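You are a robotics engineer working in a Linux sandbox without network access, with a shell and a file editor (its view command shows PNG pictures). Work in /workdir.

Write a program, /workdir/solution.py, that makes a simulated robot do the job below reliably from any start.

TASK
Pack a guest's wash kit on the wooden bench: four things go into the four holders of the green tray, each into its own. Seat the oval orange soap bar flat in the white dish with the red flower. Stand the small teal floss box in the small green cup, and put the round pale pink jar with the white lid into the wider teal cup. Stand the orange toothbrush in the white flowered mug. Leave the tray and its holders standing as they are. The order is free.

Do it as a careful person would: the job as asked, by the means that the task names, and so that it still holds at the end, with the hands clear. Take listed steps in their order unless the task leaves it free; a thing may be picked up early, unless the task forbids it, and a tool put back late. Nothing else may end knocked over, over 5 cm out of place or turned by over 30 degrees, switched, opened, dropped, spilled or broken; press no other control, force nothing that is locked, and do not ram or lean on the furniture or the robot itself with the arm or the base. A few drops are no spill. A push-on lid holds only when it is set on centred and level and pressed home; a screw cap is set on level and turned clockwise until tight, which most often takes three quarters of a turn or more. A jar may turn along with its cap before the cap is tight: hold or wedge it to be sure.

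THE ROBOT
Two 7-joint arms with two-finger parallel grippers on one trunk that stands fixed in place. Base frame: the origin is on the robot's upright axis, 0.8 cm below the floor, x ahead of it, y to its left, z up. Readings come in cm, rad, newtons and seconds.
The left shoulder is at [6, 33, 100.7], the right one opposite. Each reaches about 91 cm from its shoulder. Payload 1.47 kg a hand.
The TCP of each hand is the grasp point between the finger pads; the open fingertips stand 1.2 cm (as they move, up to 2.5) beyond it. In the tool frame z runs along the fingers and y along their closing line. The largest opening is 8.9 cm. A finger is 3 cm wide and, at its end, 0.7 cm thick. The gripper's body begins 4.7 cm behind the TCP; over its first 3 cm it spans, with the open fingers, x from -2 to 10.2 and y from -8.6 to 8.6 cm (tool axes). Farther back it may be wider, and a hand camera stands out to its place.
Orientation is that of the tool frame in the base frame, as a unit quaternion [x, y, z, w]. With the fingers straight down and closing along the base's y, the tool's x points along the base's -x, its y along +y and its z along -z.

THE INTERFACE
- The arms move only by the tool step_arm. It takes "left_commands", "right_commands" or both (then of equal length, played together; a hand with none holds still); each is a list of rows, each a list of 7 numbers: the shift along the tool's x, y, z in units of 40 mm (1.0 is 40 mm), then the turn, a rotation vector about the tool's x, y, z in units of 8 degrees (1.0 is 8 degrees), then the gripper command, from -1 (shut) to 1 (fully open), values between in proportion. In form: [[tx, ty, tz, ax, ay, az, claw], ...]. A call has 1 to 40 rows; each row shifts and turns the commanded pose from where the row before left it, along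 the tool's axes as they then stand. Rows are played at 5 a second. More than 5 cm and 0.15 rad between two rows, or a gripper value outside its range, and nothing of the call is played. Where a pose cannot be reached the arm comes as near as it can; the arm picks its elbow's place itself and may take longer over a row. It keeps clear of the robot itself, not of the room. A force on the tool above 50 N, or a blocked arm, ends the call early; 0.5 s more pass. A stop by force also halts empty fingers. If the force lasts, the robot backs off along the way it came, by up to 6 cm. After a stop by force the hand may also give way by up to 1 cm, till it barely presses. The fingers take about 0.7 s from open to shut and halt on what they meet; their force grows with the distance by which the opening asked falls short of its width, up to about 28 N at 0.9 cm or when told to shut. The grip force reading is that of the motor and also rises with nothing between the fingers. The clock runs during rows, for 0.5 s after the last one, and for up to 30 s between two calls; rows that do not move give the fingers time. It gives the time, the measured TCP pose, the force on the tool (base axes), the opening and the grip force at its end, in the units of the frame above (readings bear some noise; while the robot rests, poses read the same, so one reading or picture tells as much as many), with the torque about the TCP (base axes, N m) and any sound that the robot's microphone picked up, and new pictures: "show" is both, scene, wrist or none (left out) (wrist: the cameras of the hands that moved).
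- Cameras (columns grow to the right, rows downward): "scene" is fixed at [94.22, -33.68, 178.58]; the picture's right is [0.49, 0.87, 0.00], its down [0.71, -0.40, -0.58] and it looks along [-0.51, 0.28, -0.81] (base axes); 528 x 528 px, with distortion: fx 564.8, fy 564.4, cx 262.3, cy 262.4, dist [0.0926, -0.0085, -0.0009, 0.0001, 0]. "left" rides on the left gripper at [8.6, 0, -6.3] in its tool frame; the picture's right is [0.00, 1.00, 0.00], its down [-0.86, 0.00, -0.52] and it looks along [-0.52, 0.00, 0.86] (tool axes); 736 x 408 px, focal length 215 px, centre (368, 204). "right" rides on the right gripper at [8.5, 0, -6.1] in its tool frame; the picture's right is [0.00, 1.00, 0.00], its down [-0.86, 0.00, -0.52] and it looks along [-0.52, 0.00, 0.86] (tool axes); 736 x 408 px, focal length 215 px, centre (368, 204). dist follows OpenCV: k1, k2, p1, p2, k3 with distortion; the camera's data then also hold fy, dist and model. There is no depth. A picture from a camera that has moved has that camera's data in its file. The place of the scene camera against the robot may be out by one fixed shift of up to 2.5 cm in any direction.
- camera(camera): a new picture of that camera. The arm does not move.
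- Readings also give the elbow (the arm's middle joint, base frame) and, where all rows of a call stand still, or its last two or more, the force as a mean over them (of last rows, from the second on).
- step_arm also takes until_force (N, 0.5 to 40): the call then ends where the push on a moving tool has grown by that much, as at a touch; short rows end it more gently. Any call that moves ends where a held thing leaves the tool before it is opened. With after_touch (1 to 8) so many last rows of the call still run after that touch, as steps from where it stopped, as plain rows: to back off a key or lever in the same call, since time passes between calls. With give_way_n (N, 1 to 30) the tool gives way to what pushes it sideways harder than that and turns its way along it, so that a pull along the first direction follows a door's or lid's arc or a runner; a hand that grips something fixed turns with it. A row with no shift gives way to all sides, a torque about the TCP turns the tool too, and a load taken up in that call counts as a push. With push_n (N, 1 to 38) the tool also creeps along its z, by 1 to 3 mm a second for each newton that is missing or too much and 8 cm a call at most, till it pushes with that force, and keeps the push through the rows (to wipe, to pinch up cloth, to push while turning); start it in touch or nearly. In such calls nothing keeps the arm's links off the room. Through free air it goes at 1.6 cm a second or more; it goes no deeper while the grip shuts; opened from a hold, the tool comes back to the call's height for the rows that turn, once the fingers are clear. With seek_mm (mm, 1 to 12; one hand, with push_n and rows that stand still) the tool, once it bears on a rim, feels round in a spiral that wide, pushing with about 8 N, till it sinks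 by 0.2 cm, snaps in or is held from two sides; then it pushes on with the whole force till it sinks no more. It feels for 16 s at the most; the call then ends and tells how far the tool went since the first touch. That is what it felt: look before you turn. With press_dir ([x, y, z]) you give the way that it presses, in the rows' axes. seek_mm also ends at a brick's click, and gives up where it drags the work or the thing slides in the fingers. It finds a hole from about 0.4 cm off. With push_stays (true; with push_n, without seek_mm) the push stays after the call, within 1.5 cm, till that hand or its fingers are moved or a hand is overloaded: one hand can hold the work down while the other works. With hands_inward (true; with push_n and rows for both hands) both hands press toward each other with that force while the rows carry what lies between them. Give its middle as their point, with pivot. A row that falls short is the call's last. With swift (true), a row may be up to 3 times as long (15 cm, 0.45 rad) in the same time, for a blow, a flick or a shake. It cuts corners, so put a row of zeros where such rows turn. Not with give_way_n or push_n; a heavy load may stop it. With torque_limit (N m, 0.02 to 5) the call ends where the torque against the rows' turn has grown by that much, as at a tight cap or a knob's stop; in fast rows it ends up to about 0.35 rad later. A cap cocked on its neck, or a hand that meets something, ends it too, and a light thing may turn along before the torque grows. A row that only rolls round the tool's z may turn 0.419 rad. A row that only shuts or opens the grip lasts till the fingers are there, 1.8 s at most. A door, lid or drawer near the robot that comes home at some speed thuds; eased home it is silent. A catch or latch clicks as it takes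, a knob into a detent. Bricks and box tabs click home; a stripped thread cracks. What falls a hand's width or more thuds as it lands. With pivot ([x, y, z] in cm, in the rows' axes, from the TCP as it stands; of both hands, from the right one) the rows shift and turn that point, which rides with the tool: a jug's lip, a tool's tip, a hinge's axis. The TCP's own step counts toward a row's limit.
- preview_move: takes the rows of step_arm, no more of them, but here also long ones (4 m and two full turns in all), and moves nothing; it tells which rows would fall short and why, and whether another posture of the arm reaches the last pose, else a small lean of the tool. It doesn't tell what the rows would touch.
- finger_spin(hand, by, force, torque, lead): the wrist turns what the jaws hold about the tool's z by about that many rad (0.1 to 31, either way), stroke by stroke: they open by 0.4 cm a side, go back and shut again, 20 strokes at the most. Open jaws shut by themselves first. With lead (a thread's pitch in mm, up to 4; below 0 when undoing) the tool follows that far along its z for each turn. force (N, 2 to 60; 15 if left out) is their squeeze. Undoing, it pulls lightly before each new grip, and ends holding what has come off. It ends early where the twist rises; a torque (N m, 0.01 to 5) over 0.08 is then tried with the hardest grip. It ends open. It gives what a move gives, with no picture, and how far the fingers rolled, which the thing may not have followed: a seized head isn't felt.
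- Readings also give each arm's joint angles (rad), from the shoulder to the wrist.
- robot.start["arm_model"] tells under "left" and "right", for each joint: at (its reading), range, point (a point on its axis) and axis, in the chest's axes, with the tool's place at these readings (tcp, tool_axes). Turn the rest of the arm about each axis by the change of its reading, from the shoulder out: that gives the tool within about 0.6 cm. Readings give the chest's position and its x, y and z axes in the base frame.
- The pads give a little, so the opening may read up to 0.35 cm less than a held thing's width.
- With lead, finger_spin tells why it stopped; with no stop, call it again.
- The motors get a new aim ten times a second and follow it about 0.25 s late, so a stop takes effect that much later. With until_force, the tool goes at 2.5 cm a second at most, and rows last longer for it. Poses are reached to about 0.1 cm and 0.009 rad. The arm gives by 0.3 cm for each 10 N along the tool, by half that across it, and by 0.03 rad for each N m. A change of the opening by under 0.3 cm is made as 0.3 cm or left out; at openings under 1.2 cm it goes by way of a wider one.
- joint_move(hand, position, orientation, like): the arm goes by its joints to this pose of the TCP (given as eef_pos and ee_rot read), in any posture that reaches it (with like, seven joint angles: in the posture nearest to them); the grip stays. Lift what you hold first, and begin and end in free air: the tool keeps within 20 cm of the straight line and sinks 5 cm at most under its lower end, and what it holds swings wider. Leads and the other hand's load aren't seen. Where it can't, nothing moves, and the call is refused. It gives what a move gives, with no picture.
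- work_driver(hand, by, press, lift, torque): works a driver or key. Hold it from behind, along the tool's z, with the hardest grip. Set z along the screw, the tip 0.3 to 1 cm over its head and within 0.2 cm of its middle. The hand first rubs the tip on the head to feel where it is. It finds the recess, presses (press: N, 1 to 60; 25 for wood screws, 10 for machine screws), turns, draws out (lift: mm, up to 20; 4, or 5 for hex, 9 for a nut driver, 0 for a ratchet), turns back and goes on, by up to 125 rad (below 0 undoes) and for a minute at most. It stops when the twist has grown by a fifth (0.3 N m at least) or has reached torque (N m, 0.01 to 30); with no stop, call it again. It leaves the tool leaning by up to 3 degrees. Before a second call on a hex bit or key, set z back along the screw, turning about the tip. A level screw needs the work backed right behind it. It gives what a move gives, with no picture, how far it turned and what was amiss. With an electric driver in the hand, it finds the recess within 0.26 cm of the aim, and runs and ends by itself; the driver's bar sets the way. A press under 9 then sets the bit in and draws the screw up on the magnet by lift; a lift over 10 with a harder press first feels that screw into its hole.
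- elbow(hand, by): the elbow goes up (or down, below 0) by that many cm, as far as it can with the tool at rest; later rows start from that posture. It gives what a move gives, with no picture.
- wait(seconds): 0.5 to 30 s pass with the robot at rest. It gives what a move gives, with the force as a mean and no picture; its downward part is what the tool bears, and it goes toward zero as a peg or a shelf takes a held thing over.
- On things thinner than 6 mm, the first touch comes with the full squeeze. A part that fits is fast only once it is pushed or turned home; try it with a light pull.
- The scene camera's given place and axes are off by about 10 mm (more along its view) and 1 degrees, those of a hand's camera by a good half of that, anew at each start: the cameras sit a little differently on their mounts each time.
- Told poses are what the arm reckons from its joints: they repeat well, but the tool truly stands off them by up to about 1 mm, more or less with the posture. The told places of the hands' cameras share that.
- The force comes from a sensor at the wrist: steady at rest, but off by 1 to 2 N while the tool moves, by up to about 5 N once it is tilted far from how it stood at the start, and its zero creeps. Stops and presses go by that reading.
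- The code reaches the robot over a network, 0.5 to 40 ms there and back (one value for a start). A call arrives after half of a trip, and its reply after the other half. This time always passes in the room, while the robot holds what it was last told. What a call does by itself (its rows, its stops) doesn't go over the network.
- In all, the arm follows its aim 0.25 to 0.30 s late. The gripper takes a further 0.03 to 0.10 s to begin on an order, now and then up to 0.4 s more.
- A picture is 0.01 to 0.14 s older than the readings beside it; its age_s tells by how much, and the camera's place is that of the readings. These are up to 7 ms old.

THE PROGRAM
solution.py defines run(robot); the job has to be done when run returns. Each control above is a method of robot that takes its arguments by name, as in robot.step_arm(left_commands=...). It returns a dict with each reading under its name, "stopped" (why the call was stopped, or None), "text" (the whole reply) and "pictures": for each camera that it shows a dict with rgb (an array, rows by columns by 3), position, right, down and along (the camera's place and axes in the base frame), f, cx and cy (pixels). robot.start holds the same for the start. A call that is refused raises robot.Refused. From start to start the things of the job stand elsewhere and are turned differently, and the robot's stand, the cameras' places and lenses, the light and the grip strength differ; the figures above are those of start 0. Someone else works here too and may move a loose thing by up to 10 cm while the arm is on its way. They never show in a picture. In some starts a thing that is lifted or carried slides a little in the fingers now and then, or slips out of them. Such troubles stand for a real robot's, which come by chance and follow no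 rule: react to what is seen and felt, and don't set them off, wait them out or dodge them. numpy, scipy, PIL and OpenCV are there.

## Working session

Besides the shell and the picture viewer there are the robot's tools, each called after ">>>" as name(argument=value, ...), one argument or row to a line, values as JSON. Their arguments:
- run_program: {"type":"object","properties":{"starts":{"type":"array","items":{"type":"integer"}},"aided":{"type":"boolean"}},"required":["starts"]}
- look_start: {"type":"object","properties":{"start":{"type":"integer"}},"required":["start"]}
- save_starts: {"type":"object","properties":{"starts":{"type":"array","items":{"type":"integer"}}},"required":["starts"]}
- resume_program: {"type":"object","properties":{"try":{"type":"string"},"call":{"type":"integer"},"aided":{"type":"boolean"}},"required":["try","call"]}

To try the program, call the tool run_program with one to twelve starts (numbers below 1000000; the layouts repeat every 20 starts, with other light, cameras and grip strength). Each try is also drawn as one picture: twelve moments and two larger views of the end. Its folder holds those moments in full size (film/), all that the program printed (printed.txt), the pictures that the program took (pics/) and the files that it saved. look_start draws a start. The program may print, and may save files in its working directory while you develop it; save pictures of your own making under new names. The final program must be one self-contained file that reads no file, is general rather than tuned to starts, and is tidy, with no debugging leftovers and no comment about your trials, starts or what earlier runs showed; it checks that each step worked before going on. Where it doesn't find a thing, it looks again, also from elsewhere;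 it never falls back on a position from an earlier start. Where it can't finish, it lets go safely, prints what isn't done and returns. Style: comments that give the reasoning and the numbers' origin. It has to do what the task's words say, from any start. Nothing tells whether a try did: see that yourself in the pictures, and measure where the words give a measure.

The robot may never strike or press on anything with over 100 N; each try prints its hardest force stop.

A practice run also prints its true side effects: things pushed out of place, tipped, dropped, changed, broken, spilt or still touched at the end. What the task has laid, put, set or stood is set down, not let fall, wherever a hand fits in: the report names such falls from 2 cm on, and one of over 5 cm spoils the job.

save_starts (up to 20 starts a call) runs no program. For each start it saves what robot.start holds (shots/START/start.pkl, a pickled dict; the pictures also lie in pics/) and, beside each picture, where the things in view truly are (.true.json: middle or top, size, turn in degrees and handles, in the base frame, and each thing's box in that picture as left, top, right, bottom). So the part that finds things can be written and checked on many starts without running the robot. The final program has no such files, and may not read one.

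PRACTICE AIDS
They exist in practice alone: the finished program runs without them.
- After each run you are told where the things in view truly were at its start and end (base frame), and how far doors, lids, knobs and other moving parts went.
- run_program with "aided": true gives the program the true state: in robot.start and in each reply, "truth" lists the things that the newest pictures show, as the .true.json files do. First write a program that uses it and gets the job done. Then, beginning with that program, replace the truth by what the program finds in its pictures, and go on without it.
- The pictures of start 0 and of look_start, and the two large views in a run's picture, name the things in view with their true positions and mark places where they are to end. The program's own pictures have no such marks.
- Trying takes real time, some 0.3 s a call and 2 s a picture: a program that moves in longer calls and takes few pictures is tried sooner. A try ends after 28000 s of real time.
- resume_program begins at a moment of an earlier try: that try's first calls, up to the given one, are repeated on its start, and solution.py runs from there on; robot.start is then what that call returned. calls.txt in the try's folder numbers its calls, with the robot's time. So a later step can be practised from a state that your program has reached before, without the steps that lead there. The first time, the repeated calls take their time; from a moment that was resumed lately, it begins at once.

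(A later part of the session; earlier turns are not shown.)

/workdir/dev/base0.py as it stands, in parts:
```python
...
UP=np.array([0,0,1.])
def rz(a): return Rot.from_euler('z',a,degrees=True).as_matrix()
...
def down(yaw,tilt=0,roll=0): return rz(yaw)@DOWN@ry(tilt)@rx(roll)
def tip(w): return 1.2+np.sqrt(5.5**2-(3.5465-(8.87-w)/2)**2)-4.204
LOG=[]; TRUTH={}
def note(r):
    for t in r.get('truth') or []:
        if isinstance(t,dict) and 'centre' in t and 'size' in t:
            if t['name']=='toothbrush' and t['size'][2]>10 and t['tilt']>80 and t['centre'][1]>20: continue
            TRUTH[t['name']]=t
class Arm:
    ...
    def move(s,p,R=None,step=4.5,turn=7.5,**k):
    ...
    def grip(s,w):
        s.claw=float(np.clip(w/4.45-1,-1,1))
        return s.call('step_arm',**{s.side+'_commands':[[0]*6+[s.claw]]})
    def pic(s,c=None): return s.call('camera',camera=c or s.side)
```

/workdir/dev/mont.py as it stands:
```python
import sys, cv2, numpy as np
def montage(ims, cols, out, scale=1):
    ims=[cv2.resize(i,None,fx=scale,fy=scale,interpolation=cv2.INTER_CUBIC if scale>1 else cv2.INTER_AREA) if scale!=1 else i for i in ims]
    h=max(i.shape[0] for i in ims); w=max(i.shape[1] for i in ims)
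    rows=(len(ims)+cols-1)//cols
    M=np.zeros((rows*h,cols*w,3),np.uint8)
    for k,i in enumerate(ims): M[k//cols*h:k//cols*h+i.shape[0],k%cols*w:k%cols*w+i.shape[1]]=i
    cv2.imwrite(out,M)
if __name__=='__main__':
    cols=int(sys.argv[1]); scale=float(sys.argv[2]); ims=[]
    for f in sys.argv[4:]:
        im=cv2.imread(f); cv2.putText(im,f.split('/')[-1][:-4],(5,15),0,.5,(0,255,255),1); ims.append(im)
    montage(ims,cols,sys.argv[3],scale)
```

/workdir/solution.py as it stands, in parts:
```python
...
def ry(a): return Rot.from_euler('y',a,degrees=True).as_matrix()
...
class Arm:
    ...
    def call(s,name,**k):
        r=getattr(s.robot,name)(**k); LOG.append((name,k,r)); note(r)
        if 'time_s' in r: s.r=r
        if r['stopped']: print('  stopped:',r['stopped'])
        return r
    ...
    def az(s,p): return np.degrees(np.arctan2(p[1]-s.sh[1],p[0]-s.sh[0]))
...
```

>>> run_program(
  starts=[0],
  aided=true,
)

```text
start 0: the program ran to its end; ended at 100 s after 67 calls; force stops 0; side effects: none; picture: runs/003_start0/film.png
truly, at the start (base frame, cm): dental floss box middle [54.7, -34.1, 89.2], turned 118.0 degrees; dosing cup top [50.9, -10.0, 87.7], turned -96.0 degrees; honey soap bar middle [54.3, 33.8, 88.3], turned -28.0 degrees; flower dish top [53.1, 2.3, 87.8], turned -6.0 degrees; lip balm jar middle [53.3, 20.4, 88.7], turned -96.0 degrees; mixing cup middle [63.1, 2.3, 90.7], turned -96.0 degrees; toothbrush middle [48.7, -43.3, 87.6], turned 30.0 degrees; rose mug top [60.8, -11.0, 87.8], turned -96.0 degrees; dosing cup middle [50.9, -10.0, 90.2], turned -96.0 degrees; flowered tooth mug middle [60.8, -11.0, 92.5], turned -96.0 degrees; peg tray middle [57.1, -3.1, 89.8], turned -96.0 degrees; flowered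 soap dish middle [53.1, 2.3, 88.4], turned -6.0 degrees; lip balm jar lid middle [53.3, 20.4, 90.2], turned -96.0 degrees
truly, at the end (base frame, cm): dental floss box middle [54.7, -34.1, 89.2], turned 118.0 degrees; dosing cup top [50.9, -10.0, 87.7], turned -96.0 degrees; honey soap bar middle [54.3, 33.8, 88.3], turned -28.0 degrees; flower dish top [53.1, 2.3, 87.8], turned -6.0 degrees; lip balm jar middle [53.3, 20.4, 88.7], turned -96.0 degrees; mixing cup middle [63.1, 2.3, 90.7], turned -96.0 degrees; toothbrush middle [48.7, -43.3, 87.6], turned 30.0 degrees; rose mug top [60.8, -11.0, 87.8], turned -96.0 degrees; flowered soap dish middle [53.1, 2.3, 88.4], turned -6.0 degrees; peg tray middle [57.1, -3.1, 89.8], turned -96.0 degrees; lip balm jar lid middle [53.3, 20.4, 90.2], turned -96.0 degrees; dosing cup middle [50.9, -10.0, 90.2], turned -96.0 degrees; flowered tooth mug middle [60.8, -11.0, 92.5], turned -96.0 degrees; measuring jug middle [78.1, -9.9, 92.8], turned -86.0 degrees; battery middle [84.6, 0.5, 89.3], turned -96.0 degrees; battery middle [84.9, 3.7, 89.3], turned -96.0 degrees
truly, parts that move: battery tester bay spring contact slides from 0 (shut) to 3 (open) mm: -0 at the start, -0 to -0 on the way, -0 at the end; battery tester switch turns from -7 (shut) to 7 (open) degrees: -7 at the start, -7 to -7 on the way, -7 at the end; left bench top drawer slides from 0 (shut) to 343 (open) mm: 0 at the start, 0 to 0 on the way, 0 at the end
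w 22 (left hand): the force on the tool changed by as much as was asked; the commanded pose now lies on the row's line, as far along as the tool got
1.8 10 tip centre height 0.29356848122036183 [-0.1, 0.0, 0.4]
  stopped: stopped in row 18 (left hand): the force on the tool changed by as much as was asked; the commanded pose now lies on the row's line, as far along as the tool got
1.8 20 tip centre height 0.521739523687117 [0.1, -0.1, 0.3]
  off [-0.16 -0.04 -0.02] [0.063, 0.176, 0.033, 2.086, -0.075, 0.531, 0.161]
  stopped: stopped in row 16 (left hand): the force on the tool changed by as much as was asked; the commanded pose now lies on the row's line, as far along as the tool got
1.8 30 tip centre height 0.7540050849592461 [-0.2, -0.2, 0.4]
  stopped: stopped in row 11 (left hand): the force on the tool changed by as much as was asked; the commanded pose now lies on the row's line, as far along as the tool got
1.8 45 tip centre height 1.0859499640337873 [0.6, -0.3, 0.2]
  stopped: stopped in row 11 (left hand): the force on the tool changed by as much as was asked; the commanded pose now lies on the row's line, as far along as the tool got
1.8 55 tip centre height 1.2401638223654885 [0.6, -0.6, 0.2]
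  stopped: stopped in row 19 (left hand): the force on the tool changed by as much as was asked; the commanded pose now lies on the row's line, as far along as the tool got
1.8 -15 tip centre height 0.41851898023078604 [-0.1, -0.2, 0.4]
time_s: 75.5
left_eef_pos: [64.58, 28.01, 89.63]
left_ee_rot: [0.991, 0.0, -0.13, -0.003]
left_contact_force: [-0.1, -0.2, 0.4]
left_wrist_torque: [0.03, -0.01, -0.01]
left_gripper_width: 1.81
left_finger_force: 0.1
left_joint angles: [0.079, 0.703, 0.002, 1.211, 0.014, 1.489, 0.075]
left_elbow: [28.9, 31.22, 119.69]
right_eef_pos: [39.99, -34.99, 111.97]
right_ee_rot: [1.0, -0.002, -0.002, 0.001]
right_contact_force: [0.0, -0.1, 0.1]
right_wrist_torque: [0.02, 0.0, 0.02]
right_gripper_width: 8.87
right_finger_force: 0.0
right_joint angles: [0.243, -0.457, -0.22, 2.026, -0.098, 1.566, 0.049]
right_elbow: [-1.79, -36.11, 129.2]
left joints allow a turn about the tool's z of: [3.316, -3.142]
chest position: [-0.02, -0.0, 100.72]
chest axes: [[1.0, 0.0, 0.0], [0.0, 1.0, 0.0], [0.0, 0.0, 1.0]]
stopped in row 19 (left hand): the force on the tool changed by as much as was asked; the commanded pose now lies on the row's line, as far along as the tool got
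  off [ 0.14  0.06 -0.11] [0.365, 0.185, 0.23, 1.384, -0.038, 1.578, 0.073]
```

```bash
cd /workdir/runs/003_start0; grep "tip centre" printed.txt | head -3; ls pics/*.png | tr '\n' ' '; cd /workdir; python3 -c "
import sys,glob; sys.path.insert(0,'dev')
from mont import *
fs=sorted(glob.glob('runs/003_start0/pics/*scene.png'))[3:]
ims=[cv2.resize(cv2.imread(f)[0:260,250:500],None,fx=2,fy=2,interpolation=cv2.INTER_CUBIC) for f in fs]
ims=[np.clip(255*(i/255.)**0.7,0,255).astype(np.uint8) for i in ims]
montage([ims[i] for i in (0,2,4,1,3,5)],3,'view/a.png')
"
```

```text
8.87 0 tip centre height 0.030164028999308812 [-0.1, 0.1, 0.7]
5.2 0 tip centre height 0.028752646215309596 [-0.1, 0.2, 0.6]
1.8 0 tip centre height 0.014034733936725274 [-0.3, -0.2, 0.4]
pics/000_left.png pics/000_right.png pics/000_scene.png pics/011_scene.png pics/017_scene.png pics/023_scene.png pics/044_scene.png pics/057_scene.png pics/058_right.png pics/061_scene.png pics/062_right.png pics/065_scene.png pics/066_right.png pics/069_scene.png pics/070_right.png pics/074_scene.png pics/075_right.png pics/078_scene.png pics/079_right.png 
```

View /workdir/view/a.png

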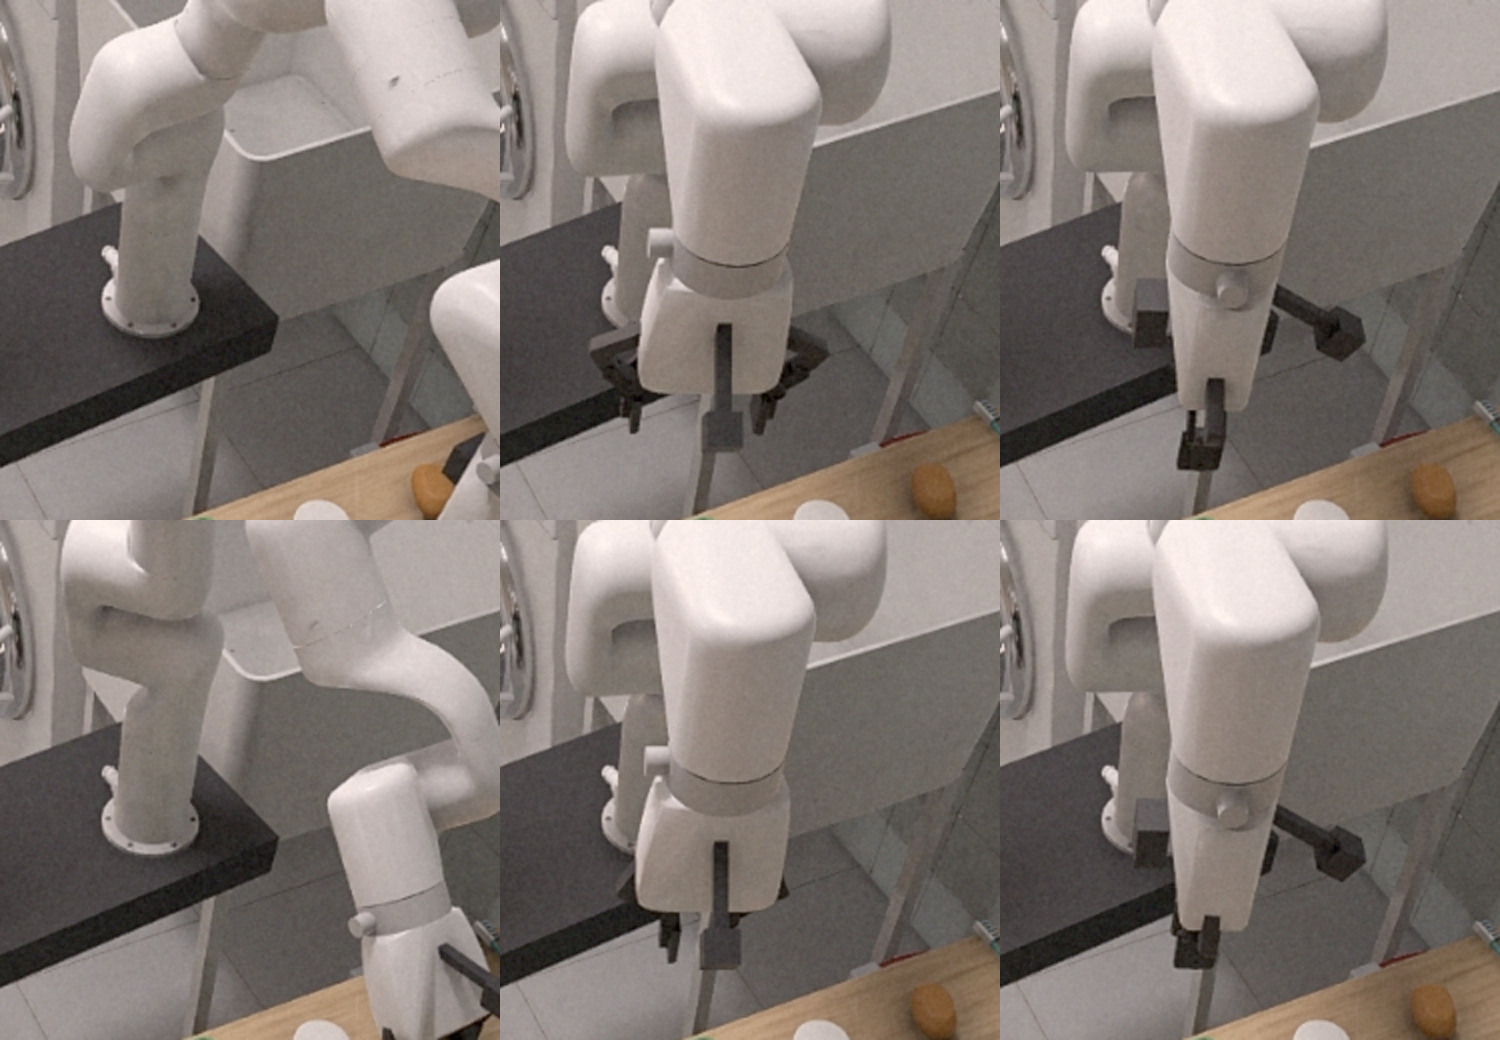

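```bash
cd /workdir && cat dev/base0.py > solution.py; cat >> solution.py <<'EOF'
import sys
def run(robot):
    so=sys.stdout; sys.stdout=open('out.txt','w')
    try: go(robot)
    finally:
        sys.stdout.close(); sys.stdout=so
        pickle.dump((robot.start,LOG),open('log.pkl','wb'))
def C(n): return np.array(TRUTH[n]['centre'])
def show(tag,a,n): print(tag,a.r['time_s'],n,'tcp',a.p,'w',a.w,a.r[a.side+'_finger_force'],'obj',C(n),TRUTH[n]['yaw'],TRUTH[n]['tilt'],'in hand',a.R.T@(C(n)-a.p),[ (k,v) for k,v in a.r.items() if 'sound' in k or 'hear' in k])
def near(y,ref): return ref+(y-ref+90)%180-90
def go(robot):
    np.set_printoptions(precision=2,suppress=True)
    note(robot.start)
    L,Rr=Arm(robot,'left'),Arm(robot,'right')
    z0=TRUTH['lip balm jar']['foot_top_z'][0]; J=C('lip balm jar')
    Rr.move([J[0]-3,J[1]-45,z0+22],down(0,20)); Rr.pic()
    L.move([J[0]-3,J[1]+5,z0+22],down(0,20)); L.pic()
    def job(a,n,cup,width,depth,h,floor,yawp,yawq,tilt=0,drop=None):
        for i in range(2):
            R=down(yawp(),tilt); c=C(n); p=np.array([c[0],c[1],z0+h-depth])-R[:,2]*tip(width)
            a.claw=min(1,(width+2)/4.45-1)
            a.move(p+UP*(12 if i==0 else 4),R); a.pic(); show('hover',a,n)
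        a.move(p,R,step=1.5); a.pic(); a.grip(0); a.pic(); show('gripped',a,n)
        a.move(p+UP*3,R,step=1.5); a.pic(); show('lift',a,n)
        a.move(p+UP*12,R,step=2.5); a.pic(); show('lift',a,n)
        R2=down(yawq,tilt); g=C(cup); g[2]=z0+floor+h/2
        a.move(g-R2@a.R.T@(C(n)-a.p)+UP*11.2,R2,step=2.5); a.pic(); show('over',a,n)
        q=g-R2@a.R.T@(C(n)-a.p)
        if drop:
            q[2]=z0+drop+tip(width)+0.1
            a.move(q+UP,R2,step=1.5); a.pic(); show('in',a,n)
            a.move(q-UP*2.5,R2,step=0.15,until_force=1.5); a.pic(); show('down',a,n); print('tip over rim',a.p[2]-tip(a.w)-z0-drop)
        else:
            a.move(q+UP*1.2,R2,step=1.5); a.pic(); show('in',a,n)
            a.move(q-UP*0.4,R2,step=0.15,until_force=2); a.pic(); show('down',a,n)
        a.grip(a.w+0.6); a.pic(); show('open',a,n)
        a.move(a.p+UP*12,R2,step=2); a.pic(); show('done',a,n)
    job(L,'lip balm jar','mixing cup',5.2,0.6,4.1,1.2,lambda:-20,-20,drop=7.44)
    job(L,'honey soap bar','flowered soap dish',3.9,2.0,3.0,1.0,lambda:near(TRUTH['honey soap bar']['yaw'],0),near(TRUTH['peg tray']['yaw'],80))
    L.move([J[0]-3,J[1]+10,z0+22],down(0,20))
    job(Rr,'dental floss box','dosing cup',1.8,1.4,4.8,0.9,lambda:near(TRUTH['dental floss box']['yaw'],0),-60)
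    a=Rr; n='toothbrush'
    for i in range(2):
        yaw=TRUTH[n]['yaw']; hd=rz(yaw)[:,0]; c=C(n); t=-15
        R=down(yaw,t); g=np.array([c[0],c[1],z0+0.6])+hd*4
        p=g+UP*(-0.6+0.1+1.5*abs(np.sin(np.radians(t))))-R[:,2]*tip(0.6)
        a.claw=-0.4
        a.move(p+UP*(16 if i==0 else 4),R); a.pic(); show('hover',a,n)
    a.move(p,R,step=1); a.grip(0); a.pic(); show('gripped',a,n)
    gt=a.R.T@(g-a.p); ht=a.R.T@hd
    a.move(p+UP*10,R,step=2); a.pic(); show('lift',a,n)
    R2=down(20,t+68); m=C('flowered tooth mug'); butt=gt-ht*13.45
    b=np.array([m[0],m[1],z0+1.3])-rz(20)[:,0]*1.6; h2=R2@ht
    a.move(p+UP*24,R2,step=2); a.pic(); show('lift',a,n)
    a.move(b+h2*13-R2@butt,R2,step=2); a.pic(); a.pic('scene'); show('over',a,n)
    a.move(b+h2*1.5-R2@butt,R2,step=1.5); a.pic(); show('in',a,n)
    a.move(b-h2*1-R2@butt,R2,step=.2,until_force=1.5); a.pic(); a.pic('scene'); show('down',a,n)
    a.grip(2.5); a.pic(); show('open',a,n)
    a.move(a.p-R2[:,2]*7); a.pic(); show('done',a,n)
    a.move(a.p+UP*10,down(0,20)); a.pic(); a.pic('scene')
EOF
```

```text
(no output)
```

>>> run_program(
  starts=[0],
  aided=true,
)

```text
start 0: the program ran to its end; ended at 92 s after 97 calls; force stops 0; side effects: none; picture: runs/004_start0/film.png
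truly, at the start (base frame, cm): dental floss box middle [54.7, -34.1, 89.2], turned 118.0 degrees; dosing cup top [50.9, -10.0, 87.7], turned -96.0 degrees; honey soap bar middle [54.3, 33.8, 88.3], turned -28.0 degrees; flower dish top [53.1, 2.3, 87.8], turned -6.0 degrees; lip balm jar middle [53.3, 20.4, 88.7], turned -96.0 degrees; mixing cup middle [63.1, 2.3, 90.7], turned -96.0 degrees; toothbrush middle [48.7, -43.3, 87.6], turned 30.0 degrees; rose mug top [60.8, -11.0, 87.8], turned -96.0 degrees; dosing cup middle [50.9, -10.0, 90.2], turned -96.0 degrees; flowered tooth mug middle [60.8, -11.0, 92.5], turned -96.0 degrees; peg tray middle [57.1, -3.1, 89.8], turned -96.0 degrees; flowered soap dish middle [53.1, 2.3, 88.4], turned -6.0 degrees; lip balm jar lid middle [53.3, 20.4, 90.2], turned -96.0 degrees
truly, at the end (base frame, cm): dental floss box middle [50.9, -10.0, 90.1], turned 121.0 degrees; dosing cup top [50.9, -10.0, 87.7], turned -96.0 degrees; honey soap bar middle [53.1, 2.3, 89.3], turned 83.0 degrees; flower dish top [53.1, 2.3, 87.8], turned -6.0 degrees; mixing cup middle [62.9, 2.1, 90.7], turned -96.0 degrees; toothbrush middle [49.9, -42.6, 87.6], turned 30.0 degrees; rose mug top [60.8, -11.0, 87.8], turned -96.0 degrees; flowered tooth mug middle [60.8, -11.0, 92.5], turned -96.0 degrees; dosing cup middle [50.9, -10.0, 90.2], turned -96.0 degrees; toothbrush middle [56.3, 45.4, 87.4], turned -96.0 degrees; peg tray middle [57.1, -3.1, 89.8], turned -96.0 degrees; lip balm jar lid middle [62.9, 2.1, 91.1], turned -96.0 degrees; flowered soap dish middle [53.1, 2.3, 88.4], turned -6.0 degrees; measuring jug middle [78.1, -9.9, 92.8], turned -86.0 degrees; rinsing beaker middle [78.1, -24.3, 91.8], turned -96.0 degrees; battery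 middle [83.9, -5.8, 89.3], turned -96.0 degrees
truly, parts that move: battery tester switch turns from -7 (shut) to 7 (open) degrees: -7 at the start, -7 to -7 on the way, -7 at the end
```

```bash
cd /workdir; cut -c1-170 runs/004_start0/out.txt
```

```text
hover 12.4 lip balm jar tcp [ 53.28  20.28 104.61] w 7.2 0.1 obj [53.3 20.4 88.7] -96.0 0 in hand [-0.05 -0.08 15.91] []
hover 13.3 lip balm jar tcp [53.27 20.48 96.53] w 7.2 0.1 obj [53.3 20.4 88.7] -96.0 0 in hand [0.07 0.06 7.83] []
gripped 15.9 lip balm jar tcp [53.31 20.42 92.53] w 5.17 27.4 obj [53.3 20.4 88.7] -96.0 0 in hand [-0.01  0.02  3.83] []
lift 16.8 lip balm jar tcp [53.3  20.38 95.44] w 5.17 27.9 obj [53.3 20.4 91.6] -96.0 0 in hand [-0.01 -0.02  3.84] []
lift 18.1 lip balm jar tcp [ 53.31  20.5  104.55] w 5.17 27.6 obj [ 53.3  20.5 100.7] -96.0 1 in hand [ 0.02 -0.02  3.85] []
over 20.6 lip balm jar tcp [ 63.11   2.27 105.05] w 5.17 27.3 obj [ 63.1   2.3 101.2] -95.0 0 in hand [-0.02  0.01  3.85] []
in 22.1 lip balm jar tcp [63.09  2.29 97.61] w 5.17 27.9 obj [63.2  2.3 93.8] -96.0 0 in hand [ 0.07 -0.06  3.81] []
  stopped: stopped in row 9 (left hand): the force on the tool changed by as much as was asked; the commanded pose now lies on the row's line, as far along as the tool go
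down 24.4 lip balm jar tcp [63.13  2.28 96.48] w 5.17 27.1 obj [63.2  2.3 92.7] -96.0 0 in hand [ 0.03 -0.05  3.78] []
tip over rim 0.012185042454203376
open 25.3 lip balm jar tcp [63.14  2.28 96.49] w 5.76 0.1 obj [62.9  2.1 89.6] -96.0 0 in hand [-0.15  0.24  6.89] []
  off [-0.12  0.02 -1.74] [0.449, 0.909, 0.204, 0.391, -0.166, 1.848, 0.182]
done 27.3 lip balm jar tcp [ 63.02   2.3  106.75] w 5.76 0.3 obj [62.9  2.1 89.6] -96.0 0 in hand [-0.08  0.2  17.15] []
  off [0.07 0.12 0.12] [-0.016, 0.017, -0.002, 1.861, -0.003, 1.264, -0.508]
hover 29.8 honey soap bar tcp [ 54.37  33.92 102.31] w 5.76 0.0 obj [54.3 33.8 88.3] -28.0 0 in hand [ 0.01  0.19 14.01] []
hover 30.7 honey soap bar tcp [54.29 33.74 94.27] w 5.76 0.0 obj [54.3 33.8 88.3] -28.0 0 in hand [-0.03 -0.08  5.97] []
  off [ 0.01 -0.06 -0.14] [-0.012, 0.12, -0.002, 2.096, -0.003, 0.927, -0.501]
gripped 33.3 honey soap bar tcp [54.32 33.73 90.09] w 3.8 27.8 obj [54.3 33.8 88.3] -28.0 0 in hand [-0.05 -0.05  1.79] []
lift 34.4 honey soap bar tcp [54.27 33.86 93.29] w 3.8 27.8 obj [54.3 33.9 91.5] -29.0 0 in hand [ 0.01 -0.06  1.79] []
lift 35.8 honey soap bar tcp [ 54.33  33.76 102.16] w 3.8 27.7 obj [ 54.3  33.8 100.4] -28.0 0 in hand [-0.05 -0.01  1.76] []
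over 39.4 honey soap bar tcp [ 53.03   2.34 102.25] w 3.8 27.9 obj [ 53.1   2.3 100.5] 84.0 0 in hand [-0.03  0.08  1.75] []
in 41.3 honey soap bar tcp [53.05  2.31 92.24] w 3.8 27.9 obj [53.1  2.3 90.4] 83.0 0 in hand [0.   0.05 1.84] []
  stopped: stopped in row 11 (left hand): the force on the tool changed by as much as was asked; the commanded pose now lies on the row's line, as far along as the tool g
down 44.0 honey soap bar tcp [53.03  2.32 91.11] w 3.8 27.7 obj [53.1  2.3 89.3] 83.0 0 in hand [-0.01  0.08  1.81] []
open 44.9 honey soap bar tcp [53.03  2.32 91.11] w 4.41 0.1 obj [53.1  2.3 89.3] 83.0 0 in hand [-0.01  0.08  1.81] []
done 46.8 honey soap bar tcp [ 53.     2.3  103.07] w 4.41 0.1 obj [53.1  2.3 89.3] 83.0 0 in hand [-0.01  0.   13.77] []
  off [-0.21  0.04  0.02] [0.239, -0.398, -0.141, 2.196, -0.105, 0.998, 0.143]
hover 52.3 dental floss box tcp [ 54.78 -34.08 104.72] w 3.8 0.1 obj [ 54.7 -34.1  89.2] 118.0 0 in hand [-0.01 -0.03 15.52] []
hover 53.4 dental floss box tcp [ 54.64 -34.1   96.64] w 3.8 0.0 obj [ 54.7 -34.1  89.2] 118.0 0 in hand [ 0.02 -0.01  7.44] []
gripped 55.6 dental floss box tcp [ 54.7  -34.12  92.7 ] w 1.81 28.4 obj [ 54.8 -34.1  89.2] 118.0 0 in hand [ 0.03 -0.1   3.5 ] []
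lift 56.5 dental floss box tcp [ 54.72 -34.03  95.76] w 1.81 27.6 obj [ 54.8 -34.1  92.3] 118.0 0 in hand [ 0.1  -0.04  3.46] []
lift 57.9 dental floss box tcp [ 54.63 -34.13 104.68] w 1.81 27.7 obj [ 54.7 -34.1 101.2] 118.0 0 in hand [ 0.   -0.07  3.48] []
over 60.4 dental floss box tcp [ 50.96 -10.04 104.75] w 1.81 27.7 obj [ 51.  -10.  101.3] 120.0 0 in hand [-0.01 -0.07  3.45] []
in 62.3 dental floss box tcp [ 50.88 -10.02  94.75] w 1.81 27.9 obj [ 50.9 -10.   91.2] 120.0 0 in hand [-0.02 -0.01  3.55] []
  stopped: stopped in row 10 (right hand): the force on the tool changed by as much as was asked; the commanded pose now lies on the row's line, as far along as the tool 
down 64.9 dental floss box tcp [50.88 -9.98 93.64] w 1.81 28.2 obj [ 50.9 -10.   90.1] 120.0 0 in hand [0.02 0.01 3.54] []
open 65.8 dental floss box tcp [50.87 -9.97 93.62] w 2.39 0.2 obj [ 50.9 -10.   90.1] 120.0 0 in hand [ 0.05 -0.01  3.52] []
done 67.7 dental floss box tcp [ 50.86  -9.99 105.55] w 2.39 0.1 obj [ 50.9 -10.   90.1] 121.0 0 in hand [ 0.06 -0.05 15.45] []
  off [-0.09 -0.08  0.1 ] [0.042, 0.161, -0.148, 1.564, -0.129, 1.627, -0.627]
hover 71.0 toothbrush tcp [ 52.63 -41.06 105.77] w 2.68 0.2 obj [ 48.7 -43.3  87.6] 30.0 0 in hand [ 0.29 -0.01 18.72] []
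hover 72.2 toothbrush tcp [ 52.71 -40.94  93.61] w 2.68 0.3 obj [ 48.7 -43.3  87.6] 30.0 0 in hand [-2.95  0.01  7.01] []
gripped 74.7 toothbrush tcp [ 52.74 -41.01  89.68] w 0.8 28.1 obj [ 48.7 -43.3  87.6] 30.0 0 in hand [-3.93 -0.03  3.23] []
  stopped: stopped in row 5 (right hand): the held thing left the tool; the commanded pose is now the measured one
lift 76.2 toothbrush tcp [ 52.69 -40.98  99.71] w 0.0 22.7 obj [ 49.9 -42.6  87.6] 30.0 0 in hand [-0.01 -0.01 12.53] []
lift 78.7 toothbrush tcp [ 52.7  -40.95 113.61] w 0.0 22.9 obj [ 49.9 -42.6  87.6] 30.0 0 in hand [-22.72   0.65  13.06] []
over 82.9 toothbrush tcp [ 66.67  -8.92 114.12] w 0.0 22.1 obj [ 49.9 -42.6  87.6] 30.0 0 in hand [-37.66  25.81  -5.87] []
in 85.0 toothbrush tcp [ 62.68 -10.19 103.5 ] w 0.0 22.5 obj [ 49.9 -42.6  87.6] 30.0 0 in hand [-26.52  26.17  -8.84] []
down 88.1 toothbrush tcp [ 61.91 -10.72 101.1 ] w 0.0 23.0 obj [ 49.9 -42.6  87.6] 30.0 0 in hand [-24.09  25.93  -9.51] []
open 89.1 toothbrush tcp [ 61.9  -10.69 101.08] w 2.49 0.0 obj [ 49.9 -42.6  87.6] 30.0 0 in hand [-24.07  25.96  -9.53] []
done 90.2 toothbrush tcp [ 56.63 -12.61 105.3 ] w 2.49 0.1 obj [ 49.9 -42.6  87.6] 30.0 0 in hand [-24.17  25.84  -2.46] []
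```

```bash
cd /workdir; cat > dev/lg.py <<'EOF'
import pickle,glob,sys,numpy as np,cv2
sys.path.insert(0,'/workdir/dev')
from mont import montage
def load(run): return pickle.load(open(glob.glob(f'/workdir/runs/{int(run):03d}_*/log.pkl')[0],'rb'))
def pics(run):
    s,L=load(run); out=[]; last=s
    for i,(n,k,r) in enumerate(L):
        if 'time_s' in r: last=r
        for c,p in (r.get('pictures') or {}).items(): out.append((i+1,c,p,last,r))
    return out
EOF
python3 -c "
import sys; sys.path.insert(0,'dev')
from lg import *
P=pics(4); print([(i,p[0],p[1][0]) for i,p in enumerate(P)])
ims=[]
for i in (5,8,10,12,21,30,32,36,37,38,46,47):
    im=np.array(P[i][2]['rgb'])[:,:,::-1][30:370,120:616].copy(); cv2.putText(im,str(P[i][0]),(5,20),0,.7,(0,255,255),2); ims.append(im)
montage(ims,3,'view/a.png')
"
```

```text
[(0, 2, 'r'), (1, 4, 'l'), (2, 6, 'l'), (3, 8, 'l'), (4, 10, 'l'), (5, 12, 'l'), (6, 14, 'l'), (7, 16, 'l'), (8, 18, 'l'), (9, 20, 'l'), (10, 22, 'l'), (11, 24, 'l'), (12, 26, 'l'), (13, 28, 'l'), (14, 30, 'l'), (15, 32, 'l'), (16, 34, 'l'), (17, 36, 'l'), (18, 38, 'l'), (19, 40, 'l'), (20, 42, 'l'), (21, 44, 'l'), (22, 46, 'l'), (23, 48, 'l'), (24, 51, 'r'), (25, 53, 'r'), (26, 55, 'r'), (27, 57, 'r'), (28, 59, 'r'), (29, 61, 'r'), (30, 63, 'r'), (31, 65, 'r'), (32, 67, 'r'), (33, 69, 'r'), (34, 71, 'r'), (35, 73, 'r'), (36, 75, 'r'), (37, 78, 'r'), (38, 80, 'r'), (39, 82, 'r'), (40, 84, 'r'), (41, 85, 's'), (42, 87, 'r'), (43, 89, 'r'), (44, 90, 's'), (45, 92, 'r'), (46, 94, 'r'), (47, 96, 'r'), (48, 97, 's')]
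```

View /workdir/view/a.png

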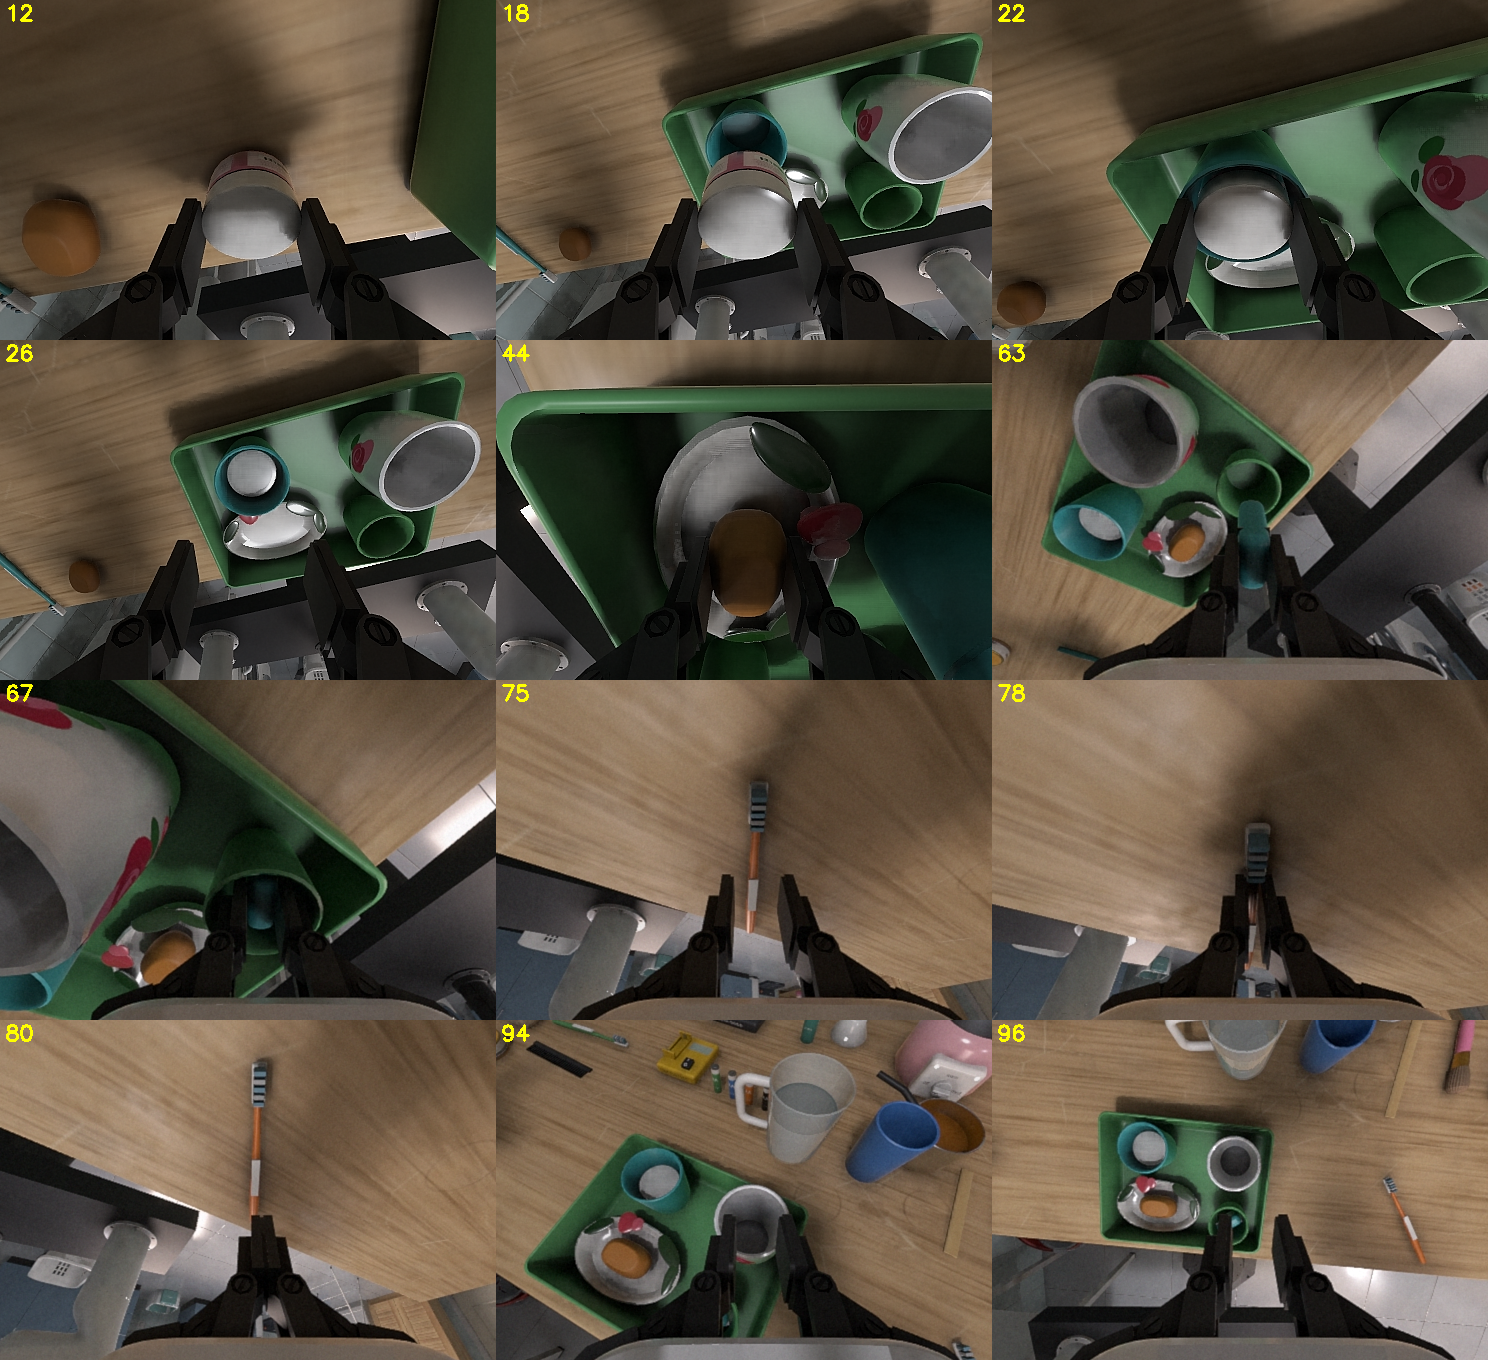

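```bash
cd /workdir && cp solution.py dev/aided1.py && python3 - <<'EOF'
s=open('dev/aided1.py').read()
s=s[:s.index('def go(robot)')]+'''
def go(robot):
    np.set_printoptions(precision=2,suppress=True)
    note(robot.start); z0=86.8
    a=Arm(robot,'right'); n='toothbrush'; a.pic()
    for t,off in [(-15,4),(0,4),(30,4),(30,1),(0,2.5)]:
        print('---',t,off)
        for i in range(2):
            yaw=TRUTH[n]['yaw']; hd=rz(yaw)[:,0]; c=C(n)
            R=down(yaw,t); g=np.array([c[0],c[1],z0+0.6])+hd*off
            p=g+UP*(-0.6+0.1+1.5*abs(np.sin(np.radians(t))))-R[:,2]*tip(0.8)
            a.claw=-0.4
            a.move(p+UP*(5 if i==0 else 0.5),R); a.pic()
        a.move(p,R,step=.2); a.grip(0); a.pic(); show('gripped',a,n)
        for h in (1,3,6):
            a.move(p+UP*h,R,step=1); a.pic(); show('lift',a,n)
        a.call('wait',seconds=5); a.pic(); show('wait',a,n)
        a.move(p,R,step=.5); a.grip(2.6); a.move(p+UP*5); a.pic()
'''
open('solution.py','w').write(s)
EOF
```

```text
(no output)
```

>>> resume_program(
  try="004_start0",
  call=74,
  aided=true,
)

```text
start 0: the program ran to its end; ended at 157 s after 96 calls; force stops 0; side effects: none; picture: runs/005_start0/film.png
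truly, at the start (base frame, cm): dental floss box middle [54.7, -34.1, 89.2], turned 118.0 degrees; dosing cup top [50.9, -10.0, 87.7], turned -96.0 degrees; honey soap bar middle [54.3, 33.8, 88.3], turned -28.0 degrees; flower dish top [53.1, 2.3, 87.8], turned -6.0 degrees; lip balm jar middle [53.3, 20.4, 88.7], turned -96.0 degrees; mixing cup middle [63.1, 2.3, 90.7], turned -96.0 degrees; toothbrush middle [48.7, -43.3, 87.6], turned 30.0 degrees; rose mug top [60.8, -11.0, 87.8], turned -96.0 degrees; dosing cup middle [50.9, -10.0, 90.2], turned -96.0 degrees; flowered tooth mug middle [60.8, -11.0, 92.5], turned -96.0 degrees; peg tray middle [57.1, -3.1, 89.8], turned -96.0 degrees; flowered soap dish middle [53.1, 2.3, 88.4], turned -6.0 degrees; lip balm jar lid middle [53.3, 20.4, 90.2], turned -96.0 degrees
truly, at the end (base frame, cm): dental floss box middle [50.9, -10.0, 90.1], turned 121.0 degrees; dosing cup top [50.9, -10.0, 87.7], turned -96.0 degrees; honey soap bar middle [53.1, 2.3, 89.3], turned 83.0 degrees; flower dish top [53.1, 2.3, 87.8], turned -6.0 degrees; lip balm jar middle [62.9, 2.1, 89.6], turned -96.0 degrees; mixing cup middle [62.9, 2.1, 90.7], turned -96.0 degrees; toothbrush middle [48.5, -43.2, 87.6], turned 31.0 degrees; rose mug top [60.8, -11.0, 87.8], turned -96.0 degrees; wax spatula middle [75.7, -38.6, 87.0], turned -100.0 degrees; toothbrush middle [56.3, 45.4, 87.4], turned -96.0 degrees; blush brush middle [78.9, -46.9, 88.2], turned -91.0 degrees; powder brush middle [78.2, -55.0, 88.2], turned -91.0 degrees; dosing cup middle [50.9, -10.0, 90.2], turned -96.0 degrees; flowered tooth mug middle [60.8, -11.0, 92.5], turned -96.0 degrees; rinsing beaker middle [78.1, -24.3, 91.8], turned -96.0 degrees; flowered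 soap dish middle [53.1, 2.3, 88.4], turned -6.0 degrees
truly, parts that move: left bench top drawer slides from 0 (shut) to 343 (open) mm: 0 at the start, 0 to 0 on the way, 0 at the end
```

```bash
cd /workdir; cut -c1-170 runs/005*/out.txt
```

```text
--- -15 4
gripped 76.1 toothbrush tcp [ 52.71 -40.99  89.71] w 0.8 27.6 obj [ 48.7 -43.3  87.6] 30.0 0 in hand [-3.95 -0.02  3.2 ] []
lift 76.8 toothbrush tcp [ 52.67 -40.98  90.62] w 0.8 28.0 obj [ 48.6 -43.3  88.6] 30.0 1 in hand [-3.98 -0.03  3.19] []
lift 78.0 toothbrush tcp [ 52.76 -40.98  92.74] w 0.8 27.9 obj [ 48.7 -43.3  90.7] 30.0 1 in hand [-4.   -0.02  3.17] []
lift 79.1 toothbrush tcp [ 52.71 -40.94  95.68] w 0.04 2.6 obj [ 48.8 -43.2  88.3] 30.0 3 in hand [-2.43 -0.01  8.3 ] []
wait 84.6 toothbrush tcp [ 52.71 -40.97  95.65] w 0.0 22.4 obj [ 48.7 -43.2  87.6] 30.0 0 in hand [-2.33 -0.09  8.97] []
  stopped: stopped in row 1 (right hand): the held thing left the tool; the commanded pose is now the measured one
--- 0 4
gripped 90.6 toothbrush tcp [ 52.19 -41.22  89.35] w 0.8 28.2 obj [ 48.7 -43.2  87.6] 30.0 0 in hand [-4.02 -0.02  1.74] []
lift 91.5 toothbrush tcp [ 52.15 -41.21  90.38] w 0.8 28.5 obj [ 48.7 -43.2  88.6] 30.0 0 in hand [-3.99  0.    1.77] []
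lift 92.5 toothbrush tcp [ 52.19 -41.21  92.39] w 0.8 28.1 obj [ 48.7 -43.2  90.7] 30.0 1 in hand [-4.   -0.02  1.72] []
lift 93.6 toothbrush tcp [ 52.13 -41.18  95.38] w 0.8 27.8 obj [ 48.7 -43.2  93.6] 30.0 0 in hand [-3.99  0.05  1.77] []
wait 99.1 toothbrush tcp [ 52.13 -41.18  95.37] w 0.8 27.4 obj [ 48.7 -43.2  93.6] 30.0 0 in hand [-3.99  0.05  1.76] []
--- 30 4
gripped 108.1 toothbrush tcp [ 51.09 -41.71  89.78] w 1.16 27.2 obj [ 48.7 -43.1  87.6] 31.0 0 in hand [-3.48 -0.05  0.53] []
  off [-0.01  0.07 -0.14] [0.031, -0.134, -0.314, 2.492, 0.721, 0.515, -1.415]
lift 109.1 toothbrush tcp [ 51.06 -41.71  90.65] w 1.16 27.4 obj [ 48.6 -43.1  88.5] 30.0 1 in hand [-3.52 -0.07  0.45] []
lift 110.2 toothbrush tcp [ 51.06 -41.81  92.77] w 1.16 28.0 obj [ 48.7 -43.2  90.6] 31.0 1 in hand [-3.46 -0.01  0.5 ] []
lift 111.5 toothbrush tcp [ 51.09 -41.78  95.82] w 1.16 28.2 obj [ 48.7 -43.2  93.7] 31.0 0 in hand [-3.47 -0.02  0.45] []
wait 117.0 toothbrush tcp [ 51.09 -41.79  95.78] w 1.16 27.5 obj [ 48.7 -43.2  93.6] 31.0 0 in hand [-3.49 -0.03  0.51] []
--- 30 1
gripped 125.6 toothbrush tcp [ 48.54 -43.27  89.9 ] w 1.16 27.9 obj [ 48.7 -43.2  87.6] 31.0 0 in hand [-0.99  0.02  2.08] []
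lift 126.3 toothbrush tcp [ 48.47 -43.3   90.76] w 1.16 27.7 obj [ 48.6 -43.2  88.5] 31.0 0 in hand [-0.98 -0.01  2.04] []
lift 127.5 toothbrush tcp [ 48.45 -43.37  92.82] w 1.16 27.7 obj [ 48.6 -43.3  90.5] 31.0 1 in hand [-1.04  0.01  2.08] []
lift 128.6 toothbrush tcp [ 48.55 -43.31  95.75] w 1.16 27.4 obj [ 48.6 -43.2  93.5] 31.0 0 in hand [-1.03 -0.07  2.  ] []
wait 134.1 toothbrush tcp [ 48.57 -43.36  95.74] w 1.16 27.9 obj [ 48.7 -43.3  93.5] 31.0 0 in hand [-0.99  0.01  2.02] []
--- 0 2.5
gripped 143.3 toothbrush tcp [ 50.76 -41.84  89.41] w 1.16 28.0 obj [ 48.6 -43.2  87.6] 31.0 0 in hand [-2.53  0.04  1.83] []
lift 144.0 toothbrush tcp [ 50.79 -41.97  90.36] w 1.16 27.9 obj [ 48.6 -43.3  88.5] 31.0 1 in hand [-2.57  0.02  1.85] []
lift 145.1 toothbrush tcp [ 50.79 -41.87  92.37] w 1.16 27.9 obj [ 48.6 -43.2  90.6] 31.0 1 in hand [-2.57  0.01  1.76] []
lift 146.5 toothbrush tcp [ 50.76 -41.87  95.36] w 1.16 27.9 obj [ 48.6 -43.2  93.6] 31.0 0 in hand [-2.53  0.02  1.77] []
wait 152.0 toothbrush tcp [ 50.74 -41.88  95.32] w 1.16 27.7 obj [ 48.5 -43.2  93.5] 31.0 0 in hand [-2.59 -0.03  1.83] []
```

```bash
cd /workdir && python3 - <<'EOF'
s=open('dev/aided1.py').read()
s=s[:s.index('def go(robot)')]+'''
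CAM=np.array([8.65,0,-6.3])
def reach(a,p,R):
    f=p-R[:,2]*24.7; d=f-a.sh; u=d-R[:,2]*(d@R[:,2]); w=f-7.6*u/np.linalg.norm(u)
    return np.linalg.norm(w-a.sh)
def view(a,T,h,yaw,tilt,off=(0,0)):
    R=down(a.az(T)+yaw,tilt); d=R@ry(-22)[:,2]
    p=T+np.array([*off,0])+d*h/d[2]-R@CAM
    out=rz(a.az(p))[:,0]
    while reach(a,p,R)>63: p=p-out
    while reach(a,p,R)<27: p=p+out
    a.move(p,R); a.pic(); print(a.side,p,a.q)
def go(robot):
    np.set_printoptions(precision=2,suppress=True)
    note(robot.start)
    L,Rr=Arm(robot,'left'),Arm(robot,'right')
    z0=TRUTH['lip balm jar']['foot_top_z'][0]; J=C('lip balm jar'); tray=J+[5.5,-23,0]; tray[2]=z0
    Rr.move([42,-28,114],down(0,25)); Rr.pic()
    L.move([42,28,114],down(0,25)); L.pic(); L.pic('scene')
    for a,sg in ((L,1),(Rr,-1)):
        T=tray+[2,sg*27,0]
        view(a,T,30,-80,15,(0,6)); view(a,T,28,0,0,(3,sg*12)); view(a,T,30,80,15,(0,-6)); view(a,T,28,0,45,(6,0)); view(a,tray,30,0,20,(0,sg*3))
        for n in (['lip balm jar','honey soap bar'] if sg>0 else ['dental floss box','toothbrush']):
            T=C(n); T[2]=z0
            view(a,T,24,0,15,(0,-6)); view(a,T,24,0,15,(0,6))
        a.move([35,sg*45,114],down(0,25))
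'''
open('solution.py','w').write(s)
EOF
```

```text
(no output)
```

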